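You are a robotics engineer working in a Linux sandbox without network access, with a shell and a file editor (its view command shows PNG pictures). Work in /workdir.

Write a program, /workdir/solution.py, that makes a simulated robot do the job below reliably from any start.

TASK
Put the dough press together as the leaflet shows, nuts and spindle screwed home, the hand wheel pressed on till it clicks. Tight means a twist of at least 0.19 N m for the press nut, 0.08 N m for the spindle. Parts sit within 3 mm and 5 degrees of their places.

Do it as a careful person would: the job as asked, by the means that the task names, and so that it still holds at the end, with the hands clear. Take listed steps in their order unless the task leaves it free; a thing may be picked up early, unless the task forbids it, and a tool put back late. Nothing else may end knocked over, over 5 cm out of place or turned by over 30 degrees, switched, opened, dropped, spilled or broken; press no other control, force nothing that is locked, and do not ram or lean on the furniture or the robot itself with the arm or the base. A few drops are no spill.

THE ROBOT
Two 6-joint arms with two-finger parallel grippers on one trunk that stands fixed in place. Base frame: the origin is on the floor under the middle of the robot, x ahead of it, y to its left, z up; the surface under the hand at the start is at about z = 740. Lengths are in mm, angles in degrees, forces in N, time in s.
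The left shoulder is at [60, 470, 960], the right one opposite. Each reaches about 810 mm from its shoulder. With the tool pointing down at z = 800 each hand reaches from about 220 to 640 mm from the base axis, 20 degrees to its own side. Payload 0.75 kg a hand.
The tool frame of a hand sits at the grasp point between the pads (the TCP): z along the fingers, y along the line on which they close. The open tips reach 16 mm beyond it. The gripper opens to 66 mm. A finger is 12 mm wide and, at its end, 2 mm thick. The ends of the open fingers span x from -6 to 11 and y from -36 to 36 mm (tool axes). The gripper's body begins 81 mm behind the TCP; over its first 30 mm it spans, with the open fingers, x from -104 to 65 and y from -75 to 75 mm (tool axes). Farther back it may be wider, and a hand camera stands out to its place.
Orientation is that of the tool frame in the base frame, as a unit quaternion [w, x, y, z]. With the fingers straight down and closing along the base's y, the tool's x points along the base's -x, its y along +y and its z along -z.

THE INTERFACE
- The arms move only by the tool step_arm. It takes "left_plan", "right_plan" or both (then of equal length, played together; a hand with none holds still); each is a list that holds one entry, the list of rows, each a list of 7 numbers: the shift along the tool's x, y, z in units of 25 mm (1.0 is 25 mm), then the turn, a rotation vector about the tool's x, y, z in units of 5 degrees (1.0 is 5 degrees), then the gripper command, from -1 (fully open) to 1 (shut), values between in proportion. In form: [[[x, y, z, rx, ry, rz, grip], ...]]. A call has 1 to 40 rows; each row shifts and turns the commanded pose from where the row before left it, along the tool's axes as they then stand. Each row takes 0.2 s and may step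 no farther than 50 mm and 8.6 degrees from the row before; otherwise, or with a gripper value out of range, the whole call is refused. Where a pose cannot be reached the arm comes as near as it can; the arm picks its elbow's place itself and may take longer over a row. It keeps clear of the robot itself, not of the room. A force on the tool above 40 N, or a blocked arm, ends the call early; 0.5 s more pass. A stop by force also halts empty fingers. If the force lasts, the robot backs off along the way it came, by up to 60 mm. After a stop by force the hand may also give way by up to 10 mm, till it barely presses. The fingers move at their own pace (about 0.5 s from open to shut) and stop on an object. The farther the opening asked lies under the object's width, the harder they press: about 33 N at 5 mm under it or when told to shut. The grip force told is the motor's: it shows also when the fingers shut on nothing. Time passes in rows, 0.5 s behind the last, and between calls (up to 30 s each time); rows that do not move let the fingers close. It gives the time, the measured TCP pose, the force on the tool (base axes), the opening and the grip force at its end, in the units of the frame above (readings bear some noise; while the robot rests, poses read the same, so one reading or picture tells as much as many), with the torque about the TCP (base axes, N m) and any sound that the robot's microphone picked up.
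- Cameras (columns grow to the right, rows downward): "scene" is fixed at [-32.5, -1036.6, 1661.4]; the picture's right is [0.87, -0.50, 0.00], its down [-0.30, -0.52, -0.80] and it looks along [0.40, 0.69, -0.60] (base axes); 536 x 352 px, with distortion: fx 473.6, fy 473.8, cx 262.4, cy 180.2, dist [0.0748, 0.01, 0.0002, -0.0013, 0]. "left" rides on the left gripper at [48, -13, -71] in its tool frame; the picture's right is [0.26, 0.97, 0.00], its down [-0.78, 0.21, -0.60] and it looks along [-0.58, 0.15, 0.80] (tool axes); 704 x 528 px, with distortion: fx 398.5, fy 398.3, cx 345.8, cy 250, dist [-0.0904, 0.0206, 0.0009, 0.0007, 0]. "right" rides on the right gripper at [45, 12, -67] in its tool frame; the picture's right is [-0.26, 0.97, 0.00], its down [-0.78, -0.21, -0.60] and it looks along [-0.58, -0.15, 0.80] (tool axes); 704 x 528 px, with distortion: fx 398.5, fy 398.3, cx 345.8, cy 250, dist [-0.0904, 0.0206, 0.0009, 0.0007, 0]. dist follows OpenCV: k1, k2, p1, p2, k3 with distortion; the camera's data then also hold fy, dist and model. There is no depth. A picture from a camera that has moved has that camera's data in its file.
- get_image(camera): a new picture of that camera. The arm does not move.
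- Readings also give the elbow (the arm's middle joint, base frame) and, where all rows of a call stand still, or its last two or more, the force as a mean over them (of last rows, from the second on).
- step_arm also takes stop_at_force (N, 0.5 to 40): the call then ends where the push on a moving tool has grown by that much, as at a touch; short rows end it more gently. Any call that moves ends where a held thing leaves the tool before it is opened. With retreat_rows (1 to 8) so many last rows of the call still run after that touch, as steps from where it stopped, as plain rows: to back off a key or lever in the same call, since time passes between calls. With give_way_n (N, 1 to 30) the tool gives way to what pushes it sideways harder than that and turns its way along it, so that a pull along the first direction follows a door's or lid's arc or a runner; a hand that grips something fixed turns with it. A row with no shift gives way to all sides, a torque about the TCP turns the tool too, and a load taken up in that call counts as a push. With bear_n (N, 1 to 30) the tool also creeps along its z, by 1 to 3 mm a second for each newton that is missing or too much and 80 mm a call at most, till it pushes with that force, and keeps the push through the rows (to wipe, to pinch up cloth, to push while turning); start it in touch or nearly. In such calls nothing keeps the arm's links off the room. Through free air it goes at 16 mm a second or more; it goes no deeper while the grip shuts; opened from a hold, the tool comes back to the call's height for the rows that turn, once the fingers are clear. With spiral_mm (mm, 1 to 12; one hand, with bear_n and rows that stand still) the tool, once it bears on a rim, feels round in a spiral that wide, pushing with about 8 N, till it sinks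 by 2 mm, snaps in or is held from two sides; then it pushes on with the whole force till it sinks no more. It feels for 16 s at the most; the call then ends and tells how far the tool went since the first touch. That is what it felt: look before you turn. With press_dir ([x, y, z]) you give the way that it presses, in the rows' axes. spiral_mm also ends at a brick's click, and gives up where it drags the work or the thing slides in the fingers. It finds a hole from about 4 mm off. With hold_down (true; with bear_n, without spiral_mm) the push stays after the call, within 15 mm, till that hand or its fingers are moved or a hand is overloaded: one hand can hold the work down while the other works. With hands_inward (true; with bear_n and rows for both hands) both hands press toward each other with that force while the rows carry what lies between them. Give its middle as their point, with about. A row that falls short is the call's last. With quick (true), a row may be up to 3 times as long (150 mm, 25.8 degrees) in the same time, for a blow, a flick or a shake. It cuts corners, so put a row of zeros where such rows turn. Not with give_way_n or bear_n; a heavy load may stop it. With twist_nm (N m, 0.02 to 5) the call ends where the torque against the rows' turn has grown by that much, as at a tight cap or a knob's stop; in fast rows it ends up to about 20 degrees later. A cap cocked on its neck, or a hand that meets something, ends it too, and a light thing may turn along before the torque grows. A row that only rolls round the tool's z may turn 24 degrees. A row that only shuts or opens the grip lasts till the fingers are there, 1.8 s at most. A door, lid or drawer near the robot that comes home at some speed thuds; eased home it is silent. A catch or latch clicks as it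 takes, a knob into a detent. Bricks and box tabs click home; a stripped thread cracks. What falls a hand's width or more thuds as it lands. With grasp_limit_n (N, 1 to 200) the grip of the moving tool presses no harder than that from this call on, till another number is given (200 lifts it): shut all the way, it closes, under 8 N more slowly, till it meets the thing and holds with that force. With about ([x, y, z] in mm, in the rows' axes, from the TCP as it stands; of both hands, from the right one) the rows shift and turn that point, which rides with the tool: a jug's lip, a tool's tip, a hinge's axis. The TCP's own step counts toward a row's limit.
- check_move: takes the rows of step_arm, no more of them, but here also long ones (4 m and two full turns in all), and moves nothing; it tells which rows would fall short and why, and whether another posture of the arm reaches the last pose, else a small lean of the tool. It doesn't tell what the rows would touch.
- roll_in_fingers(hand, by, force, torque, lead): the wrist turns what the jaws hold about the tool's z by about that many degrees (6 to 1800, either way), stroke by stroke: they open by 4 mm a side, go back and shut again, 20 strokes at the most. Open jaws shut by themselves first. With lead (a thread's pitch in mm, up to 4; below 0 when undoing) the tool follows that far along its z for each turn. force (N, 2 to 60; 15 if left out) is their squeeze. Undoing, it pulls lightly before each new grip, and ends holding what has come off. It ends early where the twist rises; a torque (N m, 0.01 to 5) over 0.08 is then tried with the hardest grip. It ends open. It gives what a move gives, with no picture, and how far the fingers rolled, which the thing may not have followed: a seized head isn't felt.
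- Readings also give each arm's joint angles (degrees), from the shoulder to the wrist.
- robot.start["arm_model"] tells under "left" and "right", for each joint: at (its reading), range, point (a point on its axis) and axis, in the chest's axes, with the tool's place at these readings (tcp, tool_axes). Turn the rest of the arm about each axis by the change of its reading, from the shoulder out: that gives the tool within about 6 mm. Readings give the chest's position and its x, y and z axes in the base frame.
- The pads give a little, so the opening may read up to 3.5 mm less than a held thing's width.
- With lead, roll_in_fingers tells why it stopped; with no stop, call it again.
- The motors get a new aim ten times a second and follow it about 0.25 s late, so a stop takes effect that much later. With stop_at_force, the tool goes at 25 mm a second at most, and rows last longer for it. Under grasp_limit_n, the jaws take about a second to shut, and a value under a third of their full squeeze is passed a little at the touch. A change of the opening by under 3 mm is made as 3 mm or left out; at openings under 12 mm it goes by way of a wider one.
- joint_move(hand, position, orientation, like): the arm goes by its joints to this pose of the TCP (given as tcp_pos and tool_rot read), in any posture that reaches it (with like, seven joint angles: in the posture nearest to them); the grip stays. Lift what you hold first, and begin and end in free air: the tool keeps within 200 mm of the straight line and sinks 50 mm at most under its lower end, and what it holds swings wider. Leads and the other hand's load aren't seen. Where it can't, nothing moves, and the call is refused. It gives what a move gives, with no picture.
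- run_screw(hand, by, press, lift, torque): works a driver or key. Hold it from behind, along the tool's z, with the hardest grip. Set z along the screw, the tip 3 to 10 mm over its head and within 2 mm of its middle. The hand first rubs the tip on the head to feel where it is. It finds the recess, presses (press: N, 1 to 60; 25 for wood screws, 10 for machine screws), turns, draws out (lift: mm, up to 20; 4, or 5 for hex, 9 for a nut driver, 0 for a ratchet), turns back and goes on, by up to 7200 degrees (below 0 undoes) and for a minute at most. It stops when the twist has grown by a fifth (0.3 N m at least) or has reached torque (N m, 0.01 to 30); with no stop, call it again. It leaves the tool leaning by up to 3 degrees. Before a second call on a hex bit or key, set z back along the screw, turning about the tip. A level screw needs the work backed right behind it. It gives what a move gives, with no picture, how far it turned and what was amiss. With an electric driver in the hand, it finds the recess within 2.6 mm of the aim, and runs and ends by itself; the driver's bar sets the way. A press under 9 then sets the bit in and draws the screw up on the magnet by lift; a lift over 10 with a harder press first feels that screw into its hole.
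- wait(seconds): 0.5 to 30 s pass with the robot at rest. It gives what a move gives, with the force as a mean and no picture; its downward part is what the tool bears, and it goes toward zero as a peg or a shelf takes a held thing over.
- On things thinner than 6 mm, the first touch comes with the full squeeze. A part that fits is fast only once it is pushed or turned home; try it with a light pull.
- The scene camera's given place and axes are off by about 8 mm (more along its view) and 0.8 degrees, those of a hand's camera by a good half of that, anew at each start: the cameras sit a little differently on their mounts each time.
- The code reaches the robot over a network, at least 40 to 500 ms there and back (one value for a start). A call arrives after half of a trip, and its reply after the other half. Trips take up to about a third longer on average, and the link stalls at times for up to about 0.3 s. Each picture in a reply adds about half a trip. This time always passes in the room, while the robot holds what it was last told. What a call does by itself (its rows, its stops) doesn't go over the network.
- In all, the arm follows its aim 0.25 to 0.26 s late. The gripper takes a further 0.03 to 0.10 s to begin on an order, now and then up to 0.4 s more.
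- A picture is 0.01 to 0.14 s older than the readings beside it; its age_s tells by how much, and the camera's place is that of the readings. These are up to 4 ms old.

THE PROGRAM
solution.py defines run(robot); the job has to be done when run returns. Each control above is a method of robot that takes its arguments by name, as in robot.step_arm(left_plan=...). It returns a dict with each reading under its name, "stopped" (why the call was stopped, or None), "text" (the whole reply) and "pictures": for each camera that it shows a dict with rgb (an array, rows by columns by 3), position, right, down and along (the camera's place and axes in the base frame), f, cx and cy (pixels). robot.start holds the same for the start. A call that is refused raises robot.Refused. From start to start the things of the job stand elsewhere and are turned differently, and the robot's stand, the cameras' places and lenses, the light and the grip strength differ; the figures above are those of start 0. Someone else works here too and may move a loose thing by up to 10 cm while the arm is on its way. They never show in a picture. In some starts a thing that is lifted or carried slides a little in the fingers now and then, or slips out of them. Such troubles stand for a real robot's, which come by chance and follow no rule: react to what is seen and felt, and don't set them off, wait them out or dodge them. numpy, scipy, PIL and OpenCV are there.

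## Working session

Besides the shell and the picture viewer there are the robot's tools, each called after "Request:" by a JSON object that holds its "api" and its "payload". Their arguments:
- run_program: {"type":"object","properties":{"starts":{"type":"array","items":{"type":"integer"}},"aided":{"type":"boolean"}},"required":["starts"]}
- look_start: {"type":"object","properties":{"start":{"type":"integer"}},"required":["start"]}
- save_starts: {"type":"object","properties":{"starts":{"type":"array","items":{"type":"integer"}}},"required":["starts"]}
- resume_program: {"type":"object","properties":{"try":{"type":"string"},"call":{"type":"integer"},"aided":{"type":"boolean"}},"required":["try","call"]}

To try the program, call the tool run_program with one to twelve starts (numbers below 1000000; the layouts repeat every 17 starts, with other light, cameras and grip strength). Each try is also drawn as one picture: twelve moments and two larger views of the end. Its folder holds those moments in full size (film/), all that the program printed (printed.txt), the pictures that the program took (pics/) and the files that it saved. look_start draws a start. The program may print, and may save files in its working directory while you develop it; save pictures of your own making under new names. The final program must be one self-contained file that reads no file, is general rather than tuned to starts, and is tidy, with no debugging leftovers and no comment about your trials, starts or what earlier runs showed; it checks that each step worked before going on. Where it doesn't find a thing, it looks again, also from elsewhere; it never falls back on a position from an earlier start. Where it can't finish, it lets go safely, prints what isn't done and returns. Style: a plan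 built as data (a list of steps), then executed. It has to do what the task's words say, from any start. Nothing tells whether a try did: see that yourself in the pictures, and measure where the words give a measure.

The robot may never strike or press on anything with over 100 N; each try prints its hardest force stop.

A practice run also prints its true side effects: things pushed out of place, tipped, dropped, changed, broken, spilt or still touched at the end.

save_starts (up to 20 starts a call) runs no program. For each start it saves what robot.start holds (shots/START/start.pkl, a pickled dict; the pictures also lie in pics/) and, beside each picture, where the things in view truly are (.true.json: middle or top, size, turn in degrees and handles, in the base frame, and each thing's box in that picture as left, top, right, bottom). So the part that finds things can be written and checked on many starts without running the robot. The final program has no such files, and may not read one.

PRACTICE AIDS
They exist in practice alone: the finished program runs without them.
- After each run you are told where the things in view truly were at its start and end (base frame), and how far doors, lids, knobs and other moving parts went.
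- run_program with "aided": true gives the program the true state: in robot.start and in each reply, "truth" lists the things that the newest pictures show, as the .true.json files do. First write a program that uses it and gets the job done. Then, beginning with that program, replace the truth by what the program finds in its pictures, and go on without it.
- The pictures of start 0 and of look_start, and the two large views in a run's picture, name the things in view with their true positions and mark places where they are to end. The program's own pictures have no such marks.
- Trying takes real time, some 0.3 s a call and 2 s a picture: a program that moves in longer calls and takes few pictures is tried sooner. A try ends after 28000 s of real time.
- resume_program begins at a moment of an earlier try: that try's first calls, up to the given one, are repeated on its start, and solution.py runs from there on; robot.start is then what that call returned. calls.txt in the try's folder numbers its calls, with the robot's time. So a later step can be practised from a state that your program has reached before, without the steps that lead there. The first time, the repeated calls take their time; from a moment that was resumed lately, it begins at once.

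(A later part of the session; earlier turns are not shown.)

```bash
cd /workdir; cat src/50_gauge* src/55_things* src/60_bench*
```

```text
# ---------------------------------------------------------------- what the readings are off by

JOINT_DOUBT, MOUNT_DOUBT = (1, 0.45, 0.45, 3, 1.5, 3), (4, 4, 8, 0.5, 0.5, 0.5)
CAMERA_NOISE = spread([0.7] * 3, [0.2] * 3)


def on_table(x, y, yaw):
    return frame(Rz(yaw), np.stack([x, y, 0 * x + TABLE], -1))


class Gauge:
    """A Kalman filter over both arms' errors and the stand's place (x, y, yaw)."""

    def __init__(self, arms):
        self.state = np.zeros(27)
        self.doubt = spread(JOINT_DOUBT, MOUNT_DOUBT, JOINT_DOUBT, MOUNT_DOUBT, [30] * 3)
        self.share = {arm: slice(12 * k, 12 * k + 12) for k, arm in enumerate(arms)}
        for arm in arms:
            arm.error = self.state[self.share[arm]]

    @property
    def stand(self):
        return on_table(*self.state[24:])

    def move_stand(self, place, sigma):
        self.state[24:] = place
        self.doubt[24:], self.doubt[:, 24:] = 0, 0
        self.doubt[24:, 24:] = spread(sigma, sigma, sigma / 2)

    def slope(self, predict, state):
        T = predict(state)
        return T, np.stack([between(T, predict(state + step)) for step in 0.01 * np.eye(len(state))], 1) / 0.01

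    def expect(self, predict, noise):
        T, H = self.slope(predict, self.state)
        return T, H @ self.doubt @ H.T + noise

    def learn(self, predict, noise, match):
        noise, state = noise + 4 * np.linalg.inv(match.information + 1e-4 * np.eye(6)), self.state
        for _ in range(3):
            T, H = self.slope(predict, state)
            gain = self.doubt @ H.T @ np.linalg.inv(H @ self.doubt @ H.T + noise)
            state = self.state + gain @ (between(T, match.pose) + H @ (state - self.state))
        self.state[:] = state
        self.doubt -= gain @ H @ self.doubt

    def see_fingers(self, arm, views):
        """Learns how the camera sits from pictures of the empty fingers, given with their openings."""
        def predict(state):
            return inv(arm.told_mount @ nudge(state[self.share[arm]][6:]))

        T, noise = predict(self.state), spread([0.08] * 3, [0.03] * 3)
        poses = frame(p=grid(np.arange(-15, 16, 1.5), np.arange(-15, 16, 1.5), np.arange(-27, 28, 3))) @ T
        T = poses[np.argmax(sum(view.scan(finger_outline(gap), T, poses, 5) for view, gap in views))]
        quality = []
        for view, gap in views:
            prior, doubt = self.expect(predict, noise)
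            match = view.fit(finger_outline(gap), T, doubt, prior=prior)
            quality.append(match.quality)
            if match.quality > 0.4:
                self.learn(predict, noise, match)
                T = match.pose
        log('fingers', arm.hand, np.array(quality), arm.error[6:])  #dbg
        return np.median(quality) > 0.5

    def stand_model(self, view):
        def predict(state):
            return inv(view.arm.camera(view, state[self.share[view.arm]])) @ on_table(*state[24:])

        into = carry(predict(self.state))
        return predict, into @ CAMERA_NOISE @ into.T

    def see_stand(self, view, others=()):
        """The stand's pose in the view, if it shows about where it is thought to be."""
        predict, noise = self.stand_model(view)
        T, doubt = self.expect(predict, noise)
        match = view.locate(STAND, T, doubt, [(shape, T @ pose) for shape, pose in others])
        off = between(T, match.pose)
        log('  stand', view.arm.hand, match.quality, match.seen, off, off @ np.linalg.solve(doubt, off))  #dbg
        if match.quality < 0.55 or match.seen < 60:
            return None
        self.learn(predict, noise, match)
        return match

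    def find_stand(self, view, middle, reach, others=()):
        """Searches the view for the stand within reach of middle."""
        back, kept = inv(view.arm.camera(view)), (self.state.copy(), self.doubt.copy())
        spots = middle + grid(*[np.arange(-reach, reach + 1, 11.0)] * 2)
        places = np.vstack([np.c_[spots, np.full(len(spots), yaw)] for yaw in range(0, 360, 12)])
        score = np.concatenate([view.scan(STAND, back @ on_table(*middle, some[0, 2]), back @ on_table(*some.T), 5, most=60)
                                for some in np.split(places, 30)])
        found = []
        for _ in range(5):
            place = places[score.argmax()]
            score[(norm(places[:, :2] - place[:2], axis=1) < 25) & (abs(wrap(places[:, 2] - place[2])) < 25)] = -1
            self.move_stand(place, 30)
            T, doubt = self.expect(*self.stand_model(view))
            hiding = [(shape, T @ pose) for shape, pose in others]
            start = view.locate(STAND, T, spread([6] * 3, [3] * 3), hiding).pose
            found.append((view.locate(STAND, T, doubt, [(shape, start @ pose) for shape, pose in others], start), place))
        log('  search', [(round(m.quality, 2), round(m.seen), p.round().tolist()) for m, p in found])  #dbg
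        match, place = max(found, key=lambda one: one[0].quality)
        if match.quality < 0.6 or match.seen < 120:
            self.state[:], self.doubt = kept
            return False
        self.move_stand(place, 100)
        self.learn(*self.stand_model(view), match)
        return True


# ---------------------------------------------------------------- the things and how they are found

Sighting = namedtuple('Sighting', 'pose quality paint merit seen')

# A place for the pads: the part's width there, the height on the part, the point (x, z) of the pads that goes
# to that height, and the tool's tilts and turns against the part's axis that will do.
Hold = namedtuple('Hold', 'width height pad tilts turns', defaults=[np.arange(-40, 41, 5), np.arange(0, 360, 15)])


class Thing:
    def __init__(self, name, shape, hand, *holds, least=0.5):
        self.name, self.shape, self.hand, self.holds, self.least = name, shape, hand, holds, least
        self.pose = self.seat = self.last = None
        self.doubted, self.mistaken = False, []

    @property
    def middle(self):
        return apply(self.pose, (0, 0, self.shape.height / 2))

    def believes(self, sighting):
        return sighting.quality >= self.least and sighting.paint >= 0.55 and sighting.seen >= 22


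def parts():
    """The parts of the press, the easiest to tell first."""
    die, wide = Hold(52, 8.5, (3.5, 12)), np.arange(-70, 71, 5)
    return [Thing('noodle die', NOODLE_DIE, 'left', die), Thing('ribbon die', RIBBON_DIE, 'left', die),
            Thing('piston', PISTON, 'left', Hold(16, 56, (3.5, 8), wide)),
            Thing('barrel', BARREL, 'left', Hold(51, 40, (3, 5), wide), least=0.6),
            Thing('yoke', YOKE, 'right', Hold(26, 7.5, (3.5, 11), turns=np.array([0, 180])), Hold(24, 17, (3.5, 12.5))),
            Thing('hand wheel', WHEEL, 'right', Hold(48, 7.5, (3.5, 11), turns=np.arange(22.5, 360, 45))),
            *[Thing(name, NUT, 'right', Hold(25.4, 8, (0, 10.5), np.zeros(1)), Hold(25.4, 8, (3.5, 11)))
              for name in ('first nut', 'second nut')],
            Thing('spindle', SPINDLE, 'right', Hold(22, 33.5, (0, 10), np.zeros(1)),
                  Hold(22, 33, (3, 9), np.arange(-85, 86, 5), np.array([0, 180])), least=0.38)]


def judge(view, shape, match, others):
    inside, outside = (share[0] for share in view.painted(shape, match.pose, match.pose[None], others)) if shape.finish else (1, 0)
    return Sighting(view.arm.camera(view) @ match.pose, match.quality, inside, match.quality + inside - 0.7 * outside, match.seen)


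def sight(view, shape, T, sigma, others=(), height=2.5, tilt=0.5):
    """Measures a thing that lies about at the pose T; others (shape, pose) may hide it.  Poses are in the base frame."""
    back, into = inv(view.arm.camera(view)), carry(frame(T[:3, :3]) @ shift(z=-shape.height / 2))
    doubt = into @ spread(sigma, sigma, height, tilt, tilt, min(1.5 * sigma, 500 / shape.radius)) @ into.T
    others = [(other, back @ pose) for other, pose in others]
    return judge(view, shape, view.locate(shape, back @ T, doubt, others), others)


def search(view, shape, tilt, spots, others=(), yaws=None):
    """Sightings of a thing that lies at this tilt over one of the spots."""
    back, floor = inv(view.arm.camera(view)), (TABLE + TRAY_FLOOR) / 2
    level = apply(shape.resting(tilt, 0, (0, 0), floor), (0, 0, shape.height / 2))[2]
    P = apply(back, np.c_[spots, np.full(len(spots), level)])
    rows, columns, free = view.cells(view.project(P))
    if yaws is None:
        free &= (P[:, 2] > 60) & (P[:, 2] < 620) & (cv2.blur(view.edge_map[1].sum(0), (21, 21))[rows, columns] > 0.01)
        if shape.finish:
            free &= cv2.blur(view.paints[shape.finish], (9, 9))[rows, columns] > 0.35
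        period = 360 if tilt % 180 else shape.period
        spots, P, yaws = spots[free], P[free], np.arange(0, period, min(15, 400 / shape.radius)) if period else [0]
    patch, poses, scores = (spots // max(90, 2 * shape.radius)) @ (1, 100), [], []
    for inside in (patch == k for k in np.unique(patch)):
        width = float(np.clip(900 / P[inside, 2].mean(), 2 + shape.radius / 70, 6))
        for yaw in yaws:
            poses.append(shape.resting(tilt, yaw, spots[inside], floor))
            scores.append(view.scan(shape, back @ poses[-1][inside.sum() // 2], back @ poses[-1], width, most=50))
    if not poses:
        return []
    poses, scores, found = np.concatenate(poses), np.concatenate(scores), []
    middles, floor_score = apply(poses, [(0, 0, shape.height / 2)])[:, 0], max(0.2, 0.55 * scores.max())
    while len(found) < 3 and scores.max() > floor_score:
        best = scores.argmax()
        found.append(sight(view, shape, poses[best], 3 + shape.radius / 70, others))
        scores[norm(middles - middles[best], axis=1) < 15] = 0
    return found


# ---------------------------------------------------------------- the bench: what stands where, and ways through it

ROBOT_FRONT, ROBOT_TOP, CRUISE = 185, 835, 822
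PLATFORM = Shape(900, 95, Box((-300, -700, 0), (ROBOT_FRONT, 700, ROBOT_TOP - TABLE), 'T', step=100))
LOOKOUTS = [((520, 380), 400, 0), ((520, 200), 400, 0), ((330, 290), 380, -15), ((330, 110), 380, -15), ((500, 0), 440, 10)]
STAND_VIEWS = [(300, 10, 0), (300, 10, 60), (350, 32, 0), (300, 10, -60)]


class Bench:
    def __init__(self, robot):
        self.robot, self.active = robot, None
        self.arms = {hand: Arm(robot, hand) for hand in SIDE}
        self.gauge, self.stand_found = Gauge(list(self.arms.values())), False
        self.parts = {part.name: part for part in parts()}
        self.trays = [Thing(hand + ' tray', TRAY, hand, least=0.35) for hand in SIDE]
        self.socket = Thing('socket', SOCKET, 'right', least=0.55)
        self.things = [*self.trays, *self.parts.values(), self.socket]

    def mounted(self, skip=None):
        """The parts on the press, with their poses in the stand's frame."""
        return [(part.shape, part.seat) for part in self.parts.values() if part.seat is not None and part is not skip]

    def solids(self, skip=None, stand=None):
        """The shape and pose of all that stands on the table."""
        found = [(TRAY_RIM if thing.shape is TRAY else thing.shape, thing.pose) for thing in self.things
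                 if thing.pose is not None and thing.seat is None and thing is not skip]
        if self.stand_found:
            stand = self.gauge.stand if stand is None else stand
            found += [(STAND, stand)] + [(shape, stand @ seat) for shape, seat in self.mounted(skip)]
        return found

    @property
    def far_edge(self):
        """Where the leaflet may begin, behind the trays."""
        return max([tray.middle[0] + 152 for tray in self.trays if tray.pose is not None], default=690)

    def clearance(self, tools, balls, solids, floor=TABLE):
        """At each of the tool's poses, how far the balls that ride on it keep from the room."""
        P, r = apply(tools, balls[:, :3]), balls[:, 3]
        room = np.minimum(P[..., 2] - floor, 0.94 * (self.far_edge - P[..., 0]) + 0.34 * (P[..., 2] - TABLE))
        for shape, pose in [(PLATFORM, shift(z=TABLE)), *solids]:
            near = (norm(P[..., :2] - pose[:2, 3], axis=-1) - r < shape.radius + shape.height * np.sin(np.radians(lean(pose))) + 30) \
                & (P[..., 2] - r < pose[2, 3] + shape.height + min(shape.radius, 26) + 5)
            if near.any():
                room[near] = np.minimum(room[near], shape.distance(apply(inv(pose), P[near])))
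        return np.minimum((room - r).min(-1), 30)

    def balls(self, arm):
        balls = hand_balls(arm.hand, max(arm.opening, arm.gap))
        if arm.held:
            rim = apply(arm.grip, arm.held.shape.rim[::max(1, len(arm.held.shape.rim) // 45)])
            balls = np.vstack([balls, np.c_[rim, np.zeros(len(rim))]])
        return balls

    def route(self, arm, goal):
        """Joint angles that lead straight up, across and straight down to the goal."""
        balls, solids, rises = self.balls(arm), self.solids(), np.arange(0, 261, 10.0)
        columns = [np.clip(inverse(arm.hand, frame(p=np.outer(rises, (0, 0, 1))) @ T), JOINT_MIN, JOINT_MAX) for T in (arm.pose, goal)]
        costs = []
        for column in columns:
            tools = forward(arm.hand, column)
            room, low = self.clearance(tools, balls, solids), (apply(tools, balls[:, :3])[..., 2] - balls[:, 3]).min(1)
            costs.append(4 * np.maximum(min(room[0], 3) - 1 - np.minimum.accumulate(room), 0) + 0.02 * rises
                         + np.maximum(18 - room, 0) + 0.3 * np.maximum(CRUISE - low, 0))
        choices = [(costs[0][i] + costs[1][j], i, j) for i in range(0, len(rises), 2) for j in range(0, len(rises), 2)]
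        best = None
        for cost, i, j in sorted(choices):
            if best and cost >= best[0]:
                break
            across = np.linspace(columns[0][i], columns[1][j], 16)
            room = self.clearance(forward(arm.hand, across), balls, solids).min()
            if best is None or cost + max(18 - room, 0) < best[0]:
                best = cost + max(18 - room, 0), room, columns[0][:i + 1], across, columns[1][j::-1]
        log('  route', arm.hand, goal[:3, 3], 'cost', best[0], 'room', best[1], len(best[2]), len(best[4]))  #dbg
        if best[1] < 2:
            raise Trouble('no free way for the %s hand' % arm.hand)
        return best[2:]

    def go(self, arm, goal):
        """Takes the hand through free air to the goal."""
        if self.active is not arm:
            self.park()
            self.active = arm
        for _ in range(3):
            up, across, down = self.route(arm, goal)
            if arm.lost and len(up) > 1:
                arm.follow(up, 0.4)
                up = up[:0]
            if arm.lost:
                arm.regain()
            paces = np.r_[np.linspace(0.25, 0.8, len(up)), np.full(len(across), 0.7 if arm.held else 1), np.linspace(0.8, 0.25, len(down))]
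            if arm.follow(np.vstack([up, across, down]), paces):
                return
        raise Trouble('the %s arm is held up' % arm.hand)

    def park(self):
        """Takes the hand that worked last out of the way."""
        if self.active:
            self.go(self.active, pointing(self.active.hand, (320, 430 * SIDE[self.active.hand], 1020)))
            self.active = None

    def viewpoint(self, arm, point, distance, pitch=0, roll=0, row=-0.2):
        """A pose within reach from which the hand's camera sees the point."""
        for more in range(0, 60, 4):
            T = pointing(arm.hand, point, pitch + more, roll)
            T[:3, 3] -= T[:3, :3] @ (arm.mount @ [0, row * (distance + more), distance + more, 1])[:3]
            if slack(inverse(arm.hand, T)) > 1 and self.clearance(T[None], self.balls(arm), self.solids())[0] > 20:
                return T
        return None

    def look(self, arm, *where):
        T = self.viewpoint(arm, *where)
        if T is not None:
            self.go(arm, T)
        return arm.picture()

    def see_stand(self, view):
        """The stand's pose as this picture shows it, or None."""
        arm, others = view.arm, self.mounted()
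        if arm.held:
            others.append((arm.held.shape, inv(self.gauge.stand) @ arm.pose @ arm.grip))
        match = self.gauge.see_stand(view, others)
        return match and arm.camera(view) @ match.pose

    def free_spots(self, spots, radius, skip=None):
        """Those of the spots where a thing of this radius has room beside the known ones."""
        spots = spots[(spots[:, 0] > ROBOT_FRONT + radius) & (spots[:, 0] < self.far_edge + 10 - radius)]
        for shape, pose in self.solids(skip):
            if shape is not TRAY_RIM:
                spots = spots[shape.distance(apply(inv(pose), np.c_[spots, np.full(len(spots), TRAY_FLOOR + 6)])) > radius]
        return spots

    def off_trays(self, spots, room):
        clear = np.ones(len(spots), bool)
        for tray in self.trays:
            if tray.pose is not None:
                inside = abs((spots - tray.pose[:2, 3]) @ tray.pose[:2, :2])
                clear &= combine(inside[:, 0] - 140, inside[:, 1] - 125) > room
        return clear

    def find(self, thing, views, around=None, reach=0, tilts=None):
        """Searches the views for the thing, and notes where it lies."""
        others, found = self.solids(thing), []
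        if thing.shape is TRAY:
            spots, yaws = grid(np.arange(420, 640, 8.0), SIDE[thing.hand] * np.arange(110, 480, 8.0)), np.arange(-20, 21, 4)
        else:
            spots, yaws = grid(np.arange(190, 790, 4.0), np.arange(-680, 680, 4.0)), None
            if around is not None:
                spots = spots[norm(spots - around[:2], axis=1) < reach]
            for wrong in thing.mistaken:
                spots = spots[norm(spots - wrong[:2], axis=1) > 15]
            spots = self.free_spots(spots, min(thing.shape.radius, 13) - 5 if thing.shape.period == 180 else thing.shape.radius - 5, thing)
        for view in views:
            for tilt in thing.shape.rests[:1] if tilts is None else tilts:
                found += search(view, thing.shape, tilt, spots, others, yaws)
        found.sort(key=lambda one: -one.merit)
        log('  find', thing.name, [(one.pose[:3, 3].round().tolist(), *np.round(one[1:], 2).tolist()) for one in found[:3]])  #dbg
        for sighting in filter(thing.believes, found):
            thing.pose = sighting.pose
            return True
        return False

    def look_for(self, part):
        """Searches for a part: about where it was last, then all over the table."""
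        part.pose, hands = None, sorted(SIDE, key=lambda hand: hand != part.hand)
        if part.last is not None:
            arm = self.active or self.arms[part.hand]
            for distance, roll in ((280, 0), (340, 50)):
                view = self.look(arm, (*part.last[:2], TABLE + 10), distance, 0, roll)
                if self.find(part, [view], part.last, 190) or self.find(part, [view], part.last, 190, part.shape.rests[1:]):
                    return
        for hand in hands:
            for (x, y), distance, pitch in LOOKOUTS:
                view = self.look(self.arms[hand], (x, SIDE[hand] * y, TABLE + 10), distance, pitch, 0, -0.12)
                if self.find(part, [view], tilts=part.shape.rests):
                    return
        raise Trouble('the %s is nowhere to be seen' % part.name)
```

```bash
cd /workdir; cat src/65_grips* src/70_setup* src/75_carry* src/80_stand*
```

```text
# ---------------------------------------------------------------- choosing grips

Grip = namedtuple('Grip', 'score arm hold tool')
NONE, MARGIN = -100.0, 10
ANY_TURN = np.arange(0, 360, 15)


def grips(hold, turns):
    """The tool's poses in the part's frame, by tilt and turn."""
    return frame(Rz(turns)[None] @ Ry(hold.tilts)[:, None] @ DOWN, (0, 0, hold.height)) @ shift(-hold.pad[0], 0, -hold.pad[1])


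def rate(bench, arm, tools, hold, solids, floor=None):
    """How good each of the tool's poses is to come down on; floor is given where a part is taken up."""
    balls = hand_balls(arm.hand, min(hold.width + MARGIN, FULL_OPENING))
    balls, floor = (balls[balls[:, 2] < 8], TABLE - 5) if floor is None else (balls, floor - 4)
    q = inverse(arm.hand, tools)
    joints = np.minimum(slack(q), slack(inverse(arm.hand, shift(z=35) @ tools)))
    ok, score = (joints > 1.5) & (lean(tools) > 105), np.full(tools.shape[:-2], NONE)
    if ok.any():
        room = np.min([bench.clearance(shift(z=rise) @ tools[ok], balls, solids, floor) for rise in (0, 25, 55)], 0)
        body = (apply(tools[ok], balls[-14:, :3])[..., 2] - balls[-14:, 3]).min(1) - floor - 7
        room = np.minimum(room, body)
        worth = 0.3 * np.minimum(joints[ok], 10) + 0.8 * np.minimum(room, 8) - 0.04 * (180 - lean(tools[ok])) - 0.012 * abs(q[ok, 5])
        score[ok] = np.where(room > 0.5, worth, NONE)
    return score


def best_grip(bench, part, pose, goal, turns, holds, arms, stand=None):
    """The best way to take the part at pose such that it can be put at goal, turned by one of turns."""
    best, solids = Grip(NONE, None, None, None), bench.solids(part, stand)
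    floor = apply(pose, part.shape.rim)[:, 2].min()
    for arm in arms:
        for hold in holds:
            tools = grips(hold, hold.turns)
            taking = rate(bench, arm, pose @ tools, hold, solids, floor)
            if taking.max() == NONE:
                continue
            ends, which = np.unique((hold.turns[:, None] + turns) % 360, return_inverse=True)
            putting = rate(bench, arm, goal @ grips(hold, ends), hold, solids)[:, which.reshape(len(hold.turns), -1)].max(2)
            score = np.where(np.minimum(taking, putting) > NONE, taking + putting - 2 * (hold is not part.holds[0]), NONE)
            if score.max() > best.score:
                best = Grip(score.max(), arm, hold, tools[np.unravel_index(score.argmax(), score.shape)])
    return best


# ---------------------------------------------------------------- getting to know the arms and the bench

def check_cameras(bench):
    """Raises both hands and learns from the fingers how each camera sits."""
    for hand, arm in bench.arms.items():
        arm.regain()
        arm.glide(shift(z=max(0, 1000 - arm.pose[2, 3])) @ arm.pose, 0.8)
        for y in (370, 300, 440):
            arm.follow(np.linspace(arm.aim, inverse(hand, pointing(hand, (400, SIDE[hand] * y, 1050), 50)), 20)[1:])
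            views = []
            for opening in (25, 45, FULL_OPENING):
                arm.set_opening(opening)
                views.append((arm.picture(masked=False), arm.gap))
            if bench.gauge.see_fingers(arm, views):
                break
        else:
            raise Trouble('the %s camera does not show the fingers' % hand)
        bench.active = arm
        bench.park()


def find_stand(bench, arm, middle=(480, 0), reach=220):
    """Searches for the stand from several sides."""
    for aside, roll in (((0, 0), 0), ((0, 90), 0), ((0, -90), 0), ((-110, 0), 40), ((90, 0), -40)):
        view = bench.look(arm, (*np.add(middle, aside), TABLE + 40), 420, 10, roll, -0.18)
        if bench.gauge.find_stand(view, np.array(middle, float), reach, bench.mounted()):
            bench.stand_found = True
            return
    raise Trouble('the stand is nowhere to be seen')


def study_stand(bench, arm):
    """Looks at the stand from four sides, which also tells the arm's errors."""
    for _ in range(3):
        if not bench.stand_found:
            find_stand(bench, arm)
        middle = apply(bench.gauge.stand, (0, 0, 50))
        if sum(bench.see_stand(bench.look(arm, middle, *way)) is not None for way in STAND_VIEWS) >= 3:
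            return
        bench.stand_found = False
    raise Trouble('the stand cannot be made out')


def survey(bench, hand):
    """Finds the stand, the tray and the parts on one hand's side."""
    arm, tray = bench.arms[hand], bench.trays[hand == 'right']
    study_stand(bench, arm)
    views = [bench.look(arm, (x, SIDE[hand] * y, TABLE + 10), distance, pitch, 0, -0.12) for (x, y), distance, pitch in LOOKOUTS[::-1]]
    for view in views:
        bench.see_stand(view)
    bench.find(tray, views[-2:])
    middle = np.array([480, SIDE[hand] * 280]) if tray.pose is None else tray.middle
    for thing in bench.things[2:]:
        if thing.hand == hand:
            bench.find(thing, views, middle, 120 if thing is bench.socket else 340)
    for view in views[1::3]: snap('survey', view, bench.solids())  #dbg


# ---------------------------------------------------------------- taking parts up and putting them down

def measure_loose(bench, part, view, sigma):
    sighting = sight(view, part.shape, part.pose, sigma, bench.solids(part), height=min(sigma, 3))
    log('  loose', part.name, sighting[1:], between(part.pose, sighting.pose))  #dbg
    snap(part.name, view, [(part.shape, sighting.pose)])  #dbg
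    if part.believes(sighting):
        part.pose = sighting.pose
    return part.believes(sighting)


def measure_held(arm, view):
    """Measures how the part sits between the pads."""
    part, into = arm.held, carry(shift(-arm.hold.pad[0], 0, -arm.hold.pad[1]) @ arm.grip)
    for sigmas in ((1, 0.4, 1, 0.7, 2, 1), (3, 0.5, 4, 1, 12, 2)):
        match = view.locate(part.shape, inv(arm.mount) @ arm.grip, into @ spread(sigmas) @ into.T)
        log('  held', part.name, match.quality, match.seen, between(arm.grip, arm.mount @ match.pose))  #dbg
        if match.quality > part.least - 0.05:
            arm.grip = arm.mount @ match.pose
            return True
    return False


def take(bench, part, grip):
    """Takes the part up.  False if it does not lie where it was thought to."""
    arm, hold = grip.arm, grip.hold
    arm.opening, planned = min(hold.width + MARGIN, FULL_OPENING), part.pose
    over = apply(planned, part.shape.rim)[:, 2].max() - apply(planned @ grip.tool, (0, 0, 16))[2] + 7
    bench.go(arm, shift(z=over + 35) @ planned @ grip.tool)
    for rise, sigma in ((over, 7), (0, 2), (0, 1)):
        part.last = part.middle
        if not measure_loose(bench, part, arm.picture(), sigma):
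            if sigma == 1:
                break
            part.mistaken += [part.last] * (sigma == 7 and part.doubted)
            part.pose, part.doubted = None, True
            return False
        moved = between(planned, part.pose)
        if norm(moved[:3]) > 18 or norm(moved[3:]) > 12:
            return False
        tool = shift(z=rise) @ part.pose @ grip.tool
        if sigma > 1:
            arm.glide(tool, 0.15)
        if rise == 0:
            arm.settle(tool, 0.7 if hold.pad[0] == 0 else 1.3, 3)
    arm.set_opening(0)
    log('  closed', part.name, arm.gap, arm.reply[arm.hand + '_gripper_force'], between(tool, arm.pose))  #dbg
    if abs(arm.gap - hold.width + 1) > 5.5:
        arm.set_opening(min(hold.width + MARGIN, FULL_OPENING))
        arm.glide(shift(z=over + 20) @ arm.pose, 0.2)
        return False
    arm.held, arm.hold, arm.grip = part, hold, inv(arm.pose) @ part.pose
    arm.grip[1, 3] -= apply(arm.grip, (0, 0, hold.height))[1]
    part.pose, part.seat, part.doubted, part.mistaken = None, None, False, []
    arm.glide(shift(z=25) @ arm.pose, 0.15)
    view = arm.picture()
    measure_held(arm, view)
    snap('held', view, [(part.shape, arm.pose @ arm.grip)])  #dbg
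    return True


def best_turn(bench, arm, goal, turns):
    """The goal for the held part, turned as suits the arm."""
    goals = goal @ frame(Rz(turns))
    score = rate(bench, arm, goals @ inv(arm.grip), arm.hold, bench.solids())
    log('  best turn', score.max(), turns[score.argmax()])  #dbg
    return goals[score.argmax()] if score.max() > NONE else None


def let_go(arm, rise=30):
    part, arm.held = arm.held, None
    part.pose = arm.pose @ arm.grip
    part.last = part.middle
    arm.set_opening(min(arm.hold.width + MARGIN, FULL_OPENING))
    arm.glide(shift(z=rise) @ arm.pose, 0.15, free=False)


def set_down(bench, arm, goal):
    """Stands the held part on the table."""
    part = arm.held
    bench.go(arm, shift(z=15) @ goal @ inv(arm.grip))
    measure_held(arm, arm.picture())
    arm.glide(shift(z=-4) @ goal @ inv(arm.grip), 0.06, free=False)
    log('  set down', between(goal, arm.pose @ arm.grip))  #dbg
    let_go(arm, 45)
    part.pose = frame(goal[:3, :3], part.pose[:3, 3])
    if not measure_loose(bench, part, arm.picture(), 4):
        part.pose = None


def open_places(bench, part, near, avoid=None):
    """Poses on the bare table where the part has room, the nearest first."""
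    spots = bench.free_spots(grid(np.arange(240, 480, 20.0), np.arange(-480, 481, 20.0)), part.shape.radius + 40, part)
    spots = spots[bench.off_trays(spots, part.shape.radius + 12)]
    if avoid is not None:
        spots = spots[~avoid(spots, part.shape.radius + 40)]
    places = []
    for spot in spots[np.argsort(norm(spots - near, axis=1))]:
        if all(norm(spot - other[:2, 3]) > 35 for other in places):
            places.append(shift(*spot, TABLE))
    return places[:14]


def move_aside(bench, part, near, suits=lambda place: True, avoid=None):
    """Takes the part to an open place that suits; False if the part has to be looked at again first."""
    for place in filter(suits, open_places(bench, part, near, avoid)):
        grip = best_grip(bench, part, part.pose, place, ANY_TURN, part.holds, bench.arms.values())
        if grip.score > NONE:
            if not take(bench, part, grip):
                return False
            goal = best_turn(bench, grip.arm, place, ANY_TURN)
            set_down(bench, grip.arm, place if goal is None else goal)
            return True
    raise Trouble('no hand can get at the %s' % part.name)


def fetch(bench, part, seat, turns, holds):
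    """Gets the part into a hand so that it can go to its seat, by way of the table where a new grip is needed."""
    for _ in range(8):
        if part.pose is None:
            bench.look_for(part)

        def grip_at(pose):
            return best_grip(bench, part, pose, bench.gauge.stand @ seat, turns, holds, bench.arms.values())

        grip = grip_at(part.pose)
        log(' fetch', part.name, grip.score, grip.arm and (grip.arm.hand, 180 - lean(grip.tool), inverse(grip.arm.hand, part.pose @ grip.tool).round()))  #dbg
        if grip.score == NONE:
            move_aside(bench, part, (310, 230 * SIDE[part.hand]), lambda place: grip_at(place).score > 10)
        elif take(bench, part, grip):
            return grip.arm
    raise Trouble('the %s cannot be taken up' % part.name)


# ---------------------------------------------------------------- sliding the stand within reach

POST_HOLD, TRAILER = Hold(14, 92, (2, 5)), 110.0
PLATE_RIM = np.array([(x, y) for x in (-75, -25, 25, 75) for y in (-80, -27, 27, 80) if abs(x) == 75 or abs(y) == 80], float)


def flat(places, points):
    """Where points of the stand lie when it is at the places (x, y, yaw)."""
    spun = np.exp(1j * np.radians(places[..., 2:])) * (np.asarray(points, float) @ (1, 1j))
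    return np.stack([spun.real, spun.imag], -1) + places[..., None, :2]


def shortfall(places):
    """By how much the hands miss the comfortable reach to the seats when the stand is at the places."""
    P = flat(places, [(0, POST_Y), (0, RING_Y), (POST_X, POST_Y), (-POST_X, POST_Y)])
    left, right = (norm(P - SHOULDER[hand][:2], axis=-1) for hand in SIDE)
    return (np.maximum(left[..., 0] - 558, 0) + 0.15 * np.maximum(left[..., 1] - 540, 0)
            + 2 * np.maximum(right[..., 2:].max(-1) - 545, 0))


def trail(place, side, paths):
    """The stand's places while one post follows each of the paths; it swings round like a trailer."""
    post, yaw, places = np.array([side * POST_X, POST_Y]), np.full(len(paths), place[2]), []
    for k in range(paths.shape[1]):
        step = paths[:, k] - paths[:, max(k - 1, 0)]
        yaw = yaw + np.degrees(norm(step, axis=1) * np.sin(np.radians(yaw + heading((0, 5) - post) - heading(step))) / TRAILER)
        places.append(np.c_[paths[:, k] - flat(np.c_[0 * step, yaw], [post])[:, 0], yaw])
    return np.stack(places, 1)


def plate_distance(places, points):
    """How near the points come to the plate while it goes through the places."""
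    d = (np.asarray(points, float) @ (1, 1j) - places[..., :1] - 1j * places[..., 1:2]) * np.exp(-1j * np.radians(places[..., 2:]))
    return combine(abs(d.real) - 75, abs(d.imag) - 80).min(-2)


def plan_slide(bench):
    """The arm, the post, the tool's poses and the stand's places for the best next pull."""
    place, loose = bench.gauge.state[24:], [part for part in bench.parts.values() if part.pose is not None and part.seat is None]
    ends, options = grid(np.arange(230, 421, 15.0), np.arange(-130, 131, 15.0)), []
    shares = np.linspace(0, 1, 17)[:, None]
    for side in (-1, 1):
        start = flat(place, [(side * POST_X, POST_Y)])[0]
        for bend in (-120, -60, 0, 60, 120):
            aside = (ends - start) @ [[0, 1], [-1, 0]] / np.maximum(norm(ends - start, axis=1), 100)[:, None]
            paths = start + shares * (ends - start)[:, None] + 2 * bend * shares * (1 - shares) * aside[:, None]
            places = trail(place, side, paths)
            rim = flat(places, PLATE_RIM)
            room = rim[..., 0].min((1, 2)) - ROBOT_FRONT - 8
            for tray in (tray for tray in bench.trays if tray.pose is not None):
                inside = (rim - tray.pose[:2, 3]) @ tray.pose[:2, :2]
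                gaps = combine(abs(inside[..., 0]) - 140, abs(inside[..., 1]) - 125).min(2)
                corners = plate_distance(places, apply(tray.pose, grid((-137, 137), (-122, 122), [0]))[:, :2]).min(1)
                room = np.minimum(room, np.minimum(gaps.min(1), corners) + max(0, 12 - gaps[0, 0]))
            cost = shortfall(places[:, -1]) + 2 * np.maximum(18 - room, 0) + abs(bend) / 25 + 0.02 * norm(ends - start, axis=1)
            if loose:
                cost += 6 * (plate_distance(places, [part.middle[:2] for part in loose]) < 45).sum(1)
            options += [(cost[k], side, paths[k], places[k]) for k in np.argsort(cost)[:25]]
    for cost, side, path, places in sorted(options, key=lambda option: option[0]):
        for arm in sorted(bench.arms.values(), key=lambda arm: norm(path - SHOULDER[arm.hand][:2], axis=1).sum()):
            pitch = np.clip((norm(path - SHOULDER[arm.hand][:2], axis=1).max() - 590) / 3, 22, 45)
            tools = pointing(arm.hand, np.c_[path, np.full(len(path), TABLE + POST_HOLD.height)], pitch)
            tools = tools @ shift(-POST_HOLD.pad[0], 0, -POST_HOLD.pad[1])
            balls = hand_balls(arm.hand, 36)
            if min(slack(inverse(arm.hand, tools)).min(), slack(inverse(arm.hand, shift(z=90) @ tools[0])) + 3) > 2 and \
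                    (STAND.distance(apply(inv(on_table(*places.T)) @ tools, balls[:, :3])) - balls[:, 3]).min() > 4:
                log(' slide plan', cost, arm.hand, side, pitch, path[0], path[8], path[-1], places[-1], shortfall(places[-1]))  #dbg
                return arm, side, tools, places
    raise Trouble('no hand can slide the stand')


def pull(bench, arm, side, tools):
    """Takes the stand by a post and leads that post through the tool's poses."""
    post, start = shift(side * POST_X, POST_Y), bench.gauge.stand
    arm.opening = 36
    bench.go(arm, shift(z=90) @ tools[0])
    for rise in (40, 0):
        seen = bench.see_stand(arm.picture())
        if seen is None:
            return False
        off = (seen @ post - start @ post)[:3, 3]
        arm.glide(shift(*off) @ shift(z=rise) @ tools[0], 0.2)
    arm.settle(shift(*off) @ tools[0], 1.5, 2)
    arm.set_opening(0)
    place, lead, held = bench.gauge.state[24:].copy(), np.zeros(2), 8 < arm.gap < 17
    track = [flat(place, [post[:2, 3]])[0]]
    first, level = apply(arm.pose, (POST_HOLD.pad[0], 0, POST_HOLD.pad[1]))[:2], arm.pose[2, 3] - tools[0][2, 3] - 2
    for tool in [*tools[2::2], tools[-1], tools[-1]] * held:
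        free = arm.glide(shift(*lead, level) @ tool, 0.2, free=False)
        track.append(apply(arm.pose, (POST_HOLD.pad[0], 0, POST_HOLD.pad[1]))[:2] - first + track[0])
        miss = tool[:2, 3] - arm.pose[:2, 3]
        log('  pull', tool[:3, 3], 'miss', miss, 'lead', lead, arm.gap, arm.reply[arm.hand + '_contact_force'], arm.pose[2, 3])  #dbg
        if not free or arm.gap < 8 or tool is tools[-1] and norm(miss) < 5:
            break
        lead = lead + 0.7 * miss
        lead *= min(1, 70 / max(norm(lead), 1))
    arm.glide(arm.pose, 0.2, free=False)
    arm.set_opening(36)
    arm.glide(shift(z=95) @ arm.pose, 0.25)
    fine = np.vstack([np.linspace(a, b, 4, endpoint=False) for a, b in zip(track, track[1:])] + [track[-1]])
    bench.gauge.move_stand(trail(place, side, fine[None])[0, -1], 15)
    log('  predicted', bench.gauge.state[24:])  #dbg
    return True


def bring_stand_near(bench):
    """Slides the stand to where both hands reach all its seats from above."""
    for _ in range(6):
        log(' stand', bench.gauge.state[24:], shortfall(bench.gauge.state[24:]))  #dbg
        if shortfall(bench.gauge.state[24:]) < 28:
            return
        arm, side, tools, places = plan_slide(bench)

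        def swept(spots, room):
            return plate_distance(places, spots) < room

        for part in bench.parts.values():
            for _ in range(4):
                if part.seat is None and part.pose is not None and bench.off_trays(part.middle[None, :2], -10)[0] and \
                        swept([part.middle[:2]], part.shape.radius + 22)[0]:
                    move_aside(bench, part, (300, 300 * SIDE[part.hand]), avoid=swept)
        pull(bench, arm, side, tools)
        find_stand(bench, arm, bench.gauge.state[24:26].copy(), 70)
        for way in STAND_VIEWS[:2]:
            bench.see_stand(bench.look(arm, apply(bench.gauge.stand, (0, 0, 50)), *way))
    raise Trouble('the stand is not within reach')
```

```bash
cd /workdir; cat dev/data.py dev/dbg.py dev/sheet.py dev/t10.py; cat dev/t8.py; ls runs/009_start17 runs/009_start17/pics | head -60
```

```text
import glob, pickle, numpy as np, cv2
def load_src(*names):
    g = {}
    for f in sorted(glob.glob('/workdir/src/*.py')) + ['/workdir/dev/dbg.py']:
        exec(compile(open(f).read(), f, 'exec'), g)
    g['log'] = lambda *a: None
    return g
globals().update({k: v for k, v in load_src().items() if not k.startswith('__')})
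def records(s):
    d = glob.glob(f'/workdir/runs/0[01][09]_start{s}')[0]
    out = pickle.load(open(d + '/log.pkl', 'rb'))
    for e in out: e['pic']['rgb'] = cv2.imdecode(e['pic']['rgb'], 1)
    return out
def fake_arm(hand, mount):
    a = Arm.__new__(Arm); a.hand, a.error, a.told_mount, a.held, a.gap = hand, np.zeros(12), mount, None, 66
    return a
def shot(a, e, mask=True):
    v = View(e['pic']); v.reading = a.reading = inverse(a.hand, v.told @ inv(a.told_mount)); a.gap = e['gap']; v.arm = a
    if mask: v.mask_fingers(inv(a.mount), e['gap'])
    return v
def truths(recs):
    d = {}
    for e in recs:
        for t in e['truth']:
            if 'size' in t:
                if not any(norm(np.subtract(t['centre'], u['centre'])) < 6 for u in d.get(t['name'], [])): d.setdefault(t['name'], []).append(t)
    return d
def sheet(ims, cols, name='/workdir/dev/v.jpg'):
    ims = list(ims)
    while len(ims) % cols: ims.append(np.zeros_like(ims[0]))
    cv2.imwrite(name, np.vstack([np.hstack(ims[i:i + cols]) for i in range(0, len(ims), cols)]), [cv2.IMWRITE_JPEG_QUALITY, 90])


import pickle, time, os, sys
np.set_printoptions(precision=2, suppress=True, linewidth=220)
def log(*a):
    with open('log.txt', 'a') as f: print(*[round(float(x), 2) if isinstance(x, (float, np.floating)) else x for x in a], file=f)
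def extra(r): return [l for l in r['text'].split('\n') if l and not l.startswith(('t:', 'left_', 'right_', 'chest', 'left j', 'right j', 'stops so far'))] or ''
def overlay(view, items, sc=1.5):
    im = cv2.resize(view.rgb[:, :, ::-1], None, fx=sc, fy=sc, interpolation=cv2.INTER_CUBIC)
    im = (255 * (im / 255.) ** 0.8).astype(np.uint8)
    cs, _ = cv2.findContours(view.free.astype(np.uint8), cv2.RETR_LIST, cv2.CHAIN_APPROX_SIMPLE)
    cv2.polylines(im, [(c * sc).astype(np.int32) for c in cs], True, (120, 120, 0), 1)
    for k, (m, T) in enumerate(items):
        e = view.edges(m, T, items[:k] + items[k + 1:])
        for p in (e.pixels + 0.5) * sc - 0.5: cv2.circle(im, tuple((p * 16).round().astype(int).tolist()), 18, [(0, 255, 255), (255, 0, 255), (0, 255, 0), (255, 255, 0), (0, 0, 255)][k % 5], -1, cv2.LINE_AA, 4)
    return im[::-1, ::-1].copy()
SNAP=[0]
def snap(tag, view, items):
    back = inv(view.arm.camera(view)); SNAP[0] += 1
    im = overlay(view, [(m, back @ T) for m, T in items], 1.5); name = 's%03d_%s' % (SNAP[0], tag.replace(' ', '_'))
    cv2.imwrite(name + '.jpg', im, [cv2.IMWRITE_JPEG_QUALITY, 88]); log('  snap', name)
import sys,cv2,numpy as np,glob,os
# usage: sheet.py out cols scale rot files...
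out,cols,sc,rot=sys.argv[1],int(sys.argv[2]),float(sys.argv[3]),int(sys.argv[4])
ims=[]
for f in sys.argv[5:]:
    im=cv2.imread(f)
    if rot: im=im[::-1,::-1]
    im=cv2.resize(im,(int(704*sc),int(528*sc)),interpolation=cv2.INTER_AREA if sc<1 else cv2.INTER_CUBIC).copy()
    cv2.putText(im,os.path.basename(f)[:-4],(5,20),0,0.6,(0,255,255),2); ims.append(im)
while len(ims)%cols: ims.append(np.zeros_like(ims[0]))
cv2.imwrite(out,np.vstack([np.hstack(ims[i:i+cols]) for i in range(0,len(ims),cols)]),[cv2.IMWRITE_JPEG_QUALITY,92])
from data import *
import time
G=Bench.find.__globals__; G['Arm']=lambda robot,h: fake_arm(h,np.eye(4)); G['log']=lambda *a: print(*[round(float(x),1) if isinstance(x,(float,np.floating)) else x.round() if isinstance(x,np.ndarray) else x for x in a[1:]],end=' | ')
B=pickle.load(open('benches.pkl','rb')); M={'press barrel':'barrel','press nut':'first nut','press nut2':'second nut'}
A=(0,POST_Y); DT=LEDGE+DIE_BODY; YK=POST_TOP
SEATS=[('noodle die',shift(*A,LEDGE)),('ribbon die',shift(0,RING_Y,PLATE)),('barrel',shift(*A,DT)),('piston',shift(*A,LEDGE+DIE_TOP+4)),('yoke',shift(*A,YK)),
 ('first nut',shift(POST_X,POST_Y,YK+YOKE_BAR)),('second nut',shift(-POST_X,POST_Y,YK+YOKE_BAR)),('spindle',shift(*A,YK+YOKE_TOP)),('hand wheel',shift(*A,YK+YOKE_TOP+14))]
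for s,(poses,state) in B.items():
    b=Bench(None); b.stand_found=True; b.gauge.state[24:]=state[24:]; poses={M.get(k,k):v for k,v in poses.items()}
    for t in b.things: t.pose=poses[t.name]
    t0=time.time(); print(s,end=' ')
    for k in range(3):
        if shortfall(b.gauge.state[24:])<28: break
        arm,side,tools,places=plan_slide(b); b.gauge.state[24:]=places[-1]
    print(round(time.time()-t0,1),end='\n      '); t0=time.time()
    for n,seat in SEATS:
        p=b.parts[n]; g=best_grip(b,p,p.pose,b.gauge.stand@seat,np.array([0,180]) if n=='yoke' else ANY_TURN,p.holds[:1] if 'nut' in n else p.holds,b.arms.values()); p.seat=seat
        print(n[:3],'--' if g.score==NONE else '%s%d %.0f/%.0f'%(g.arm.hand[0],g.hold is not p.holds[0],g.score,180-lean(g.tool)),end='; ')
    print(round(time.time()-t0,1))
from data import *
import time
cal=pickle.load(open('cal.pkl','rb'))
G=Bench.find.__globals__
G['parts']=lambda: [Thing('noodle die',NOODLE_DIE,'left'),Thing('ribbon die',RIBBON_DIE,'left'),Thing('piston',PISTON,'left'),Thing('press barrel',BARREL,'left',least=0.6),Thing('yoke',YOKE,'right'),Thing('hand wheel',WHEEL,'right'),Thing('press nut',NUT,'right'),Thing('press nut2',NUT,'right'),Thing('spindle',SPINDLE,'right',least=0.38)]
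ims=[];B={}
for s in range(17,34):
    r=records(s); tr=truths(r); G['Arm']=lambda robot,h: fake_arm(h,[e for e in r if e['hand']==h][0]['mount'])
    b=Bench(None); b.gauge.state[:]=cal[s][0]; b.stand_found=True; t0=time.time(); out=[]
    for h,a in b.arms.items():
        V=[shot(a,e) for e in r if e['hand']==h and e['tag']=='survey'][:3]
        for t in b.things:
            if t.hand!=h: continue
            tray=b.trays[h=='right']
            ok=b.find(t,V,*((tray.middle,130) if t is b.socket else (tray.middle,330) if t is not tray else ()))
            n={'left tray':'barrel tray','right tray':'yoke tray','press nut2':'press nut'}.get(t.name,t.name)
            if not ok: out.append(t.name+' MISSING')
            elif n=='socket': out.append('socket %s'%apply(inv(tray.pose),t.pose[:3,3]).round())
            else:
                u=min(tr[n],key=lambda u:norm(u['centre'][:2]-t.middle[:2])); d=norm(u['centre'][:2]-t.middle[:2]); out.append('%.0f'%d)
                if n=='spindle': out.append('(%.0f)'%wrap(heading(t.pose[:2,2])-u['yaw']-180))
        if h=='right' and s in(17,22,24,30): v=V[s==30]; back=inv(a.camera(v)); ims.append(overlay(v,[(sh,back@T) for sh,T in b.solids()],1.3))
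    print(s,*out,round(time.time()-t0,1)); B[s]=({t.name:t.pose for t in b.things},cal[s][0])
pickle.dump(B,open('benches.pkl','wb')); sheet(ims,2)
runs/009_start17:
calls.txt
film
film.png
log.pkl
log.txt
pics
printed.txt
solution.py

runs/009_start17/pics:
000_left.json
000_left.png
000_right.json
000_right.png
000_scene.json
000_scene.png
006_left.json
006_left.png
008_left.json
008_left.png
011_left.json
011_left.png
017_right.json
017_right.png
019_right.json
019_right.png
022_right.json
022_right.png
024_left.json
024_left.png
027_left.json
027_left.png
029_left.json
029_left.png
032_left.json
032_left.png
034_left.json
034_left.png
037_left.json
037_left.png
039_left.json
039_left.png
042_left.json
042_left.png
067_right.json
067_right.png
069_right.json
069_right.png
072_right.json
072_right.png
074_right.json
074_right.png
076_right.json
076_right.png
079_right.json
079_right.png
082_right.json
082_right.png
084_right.json
```

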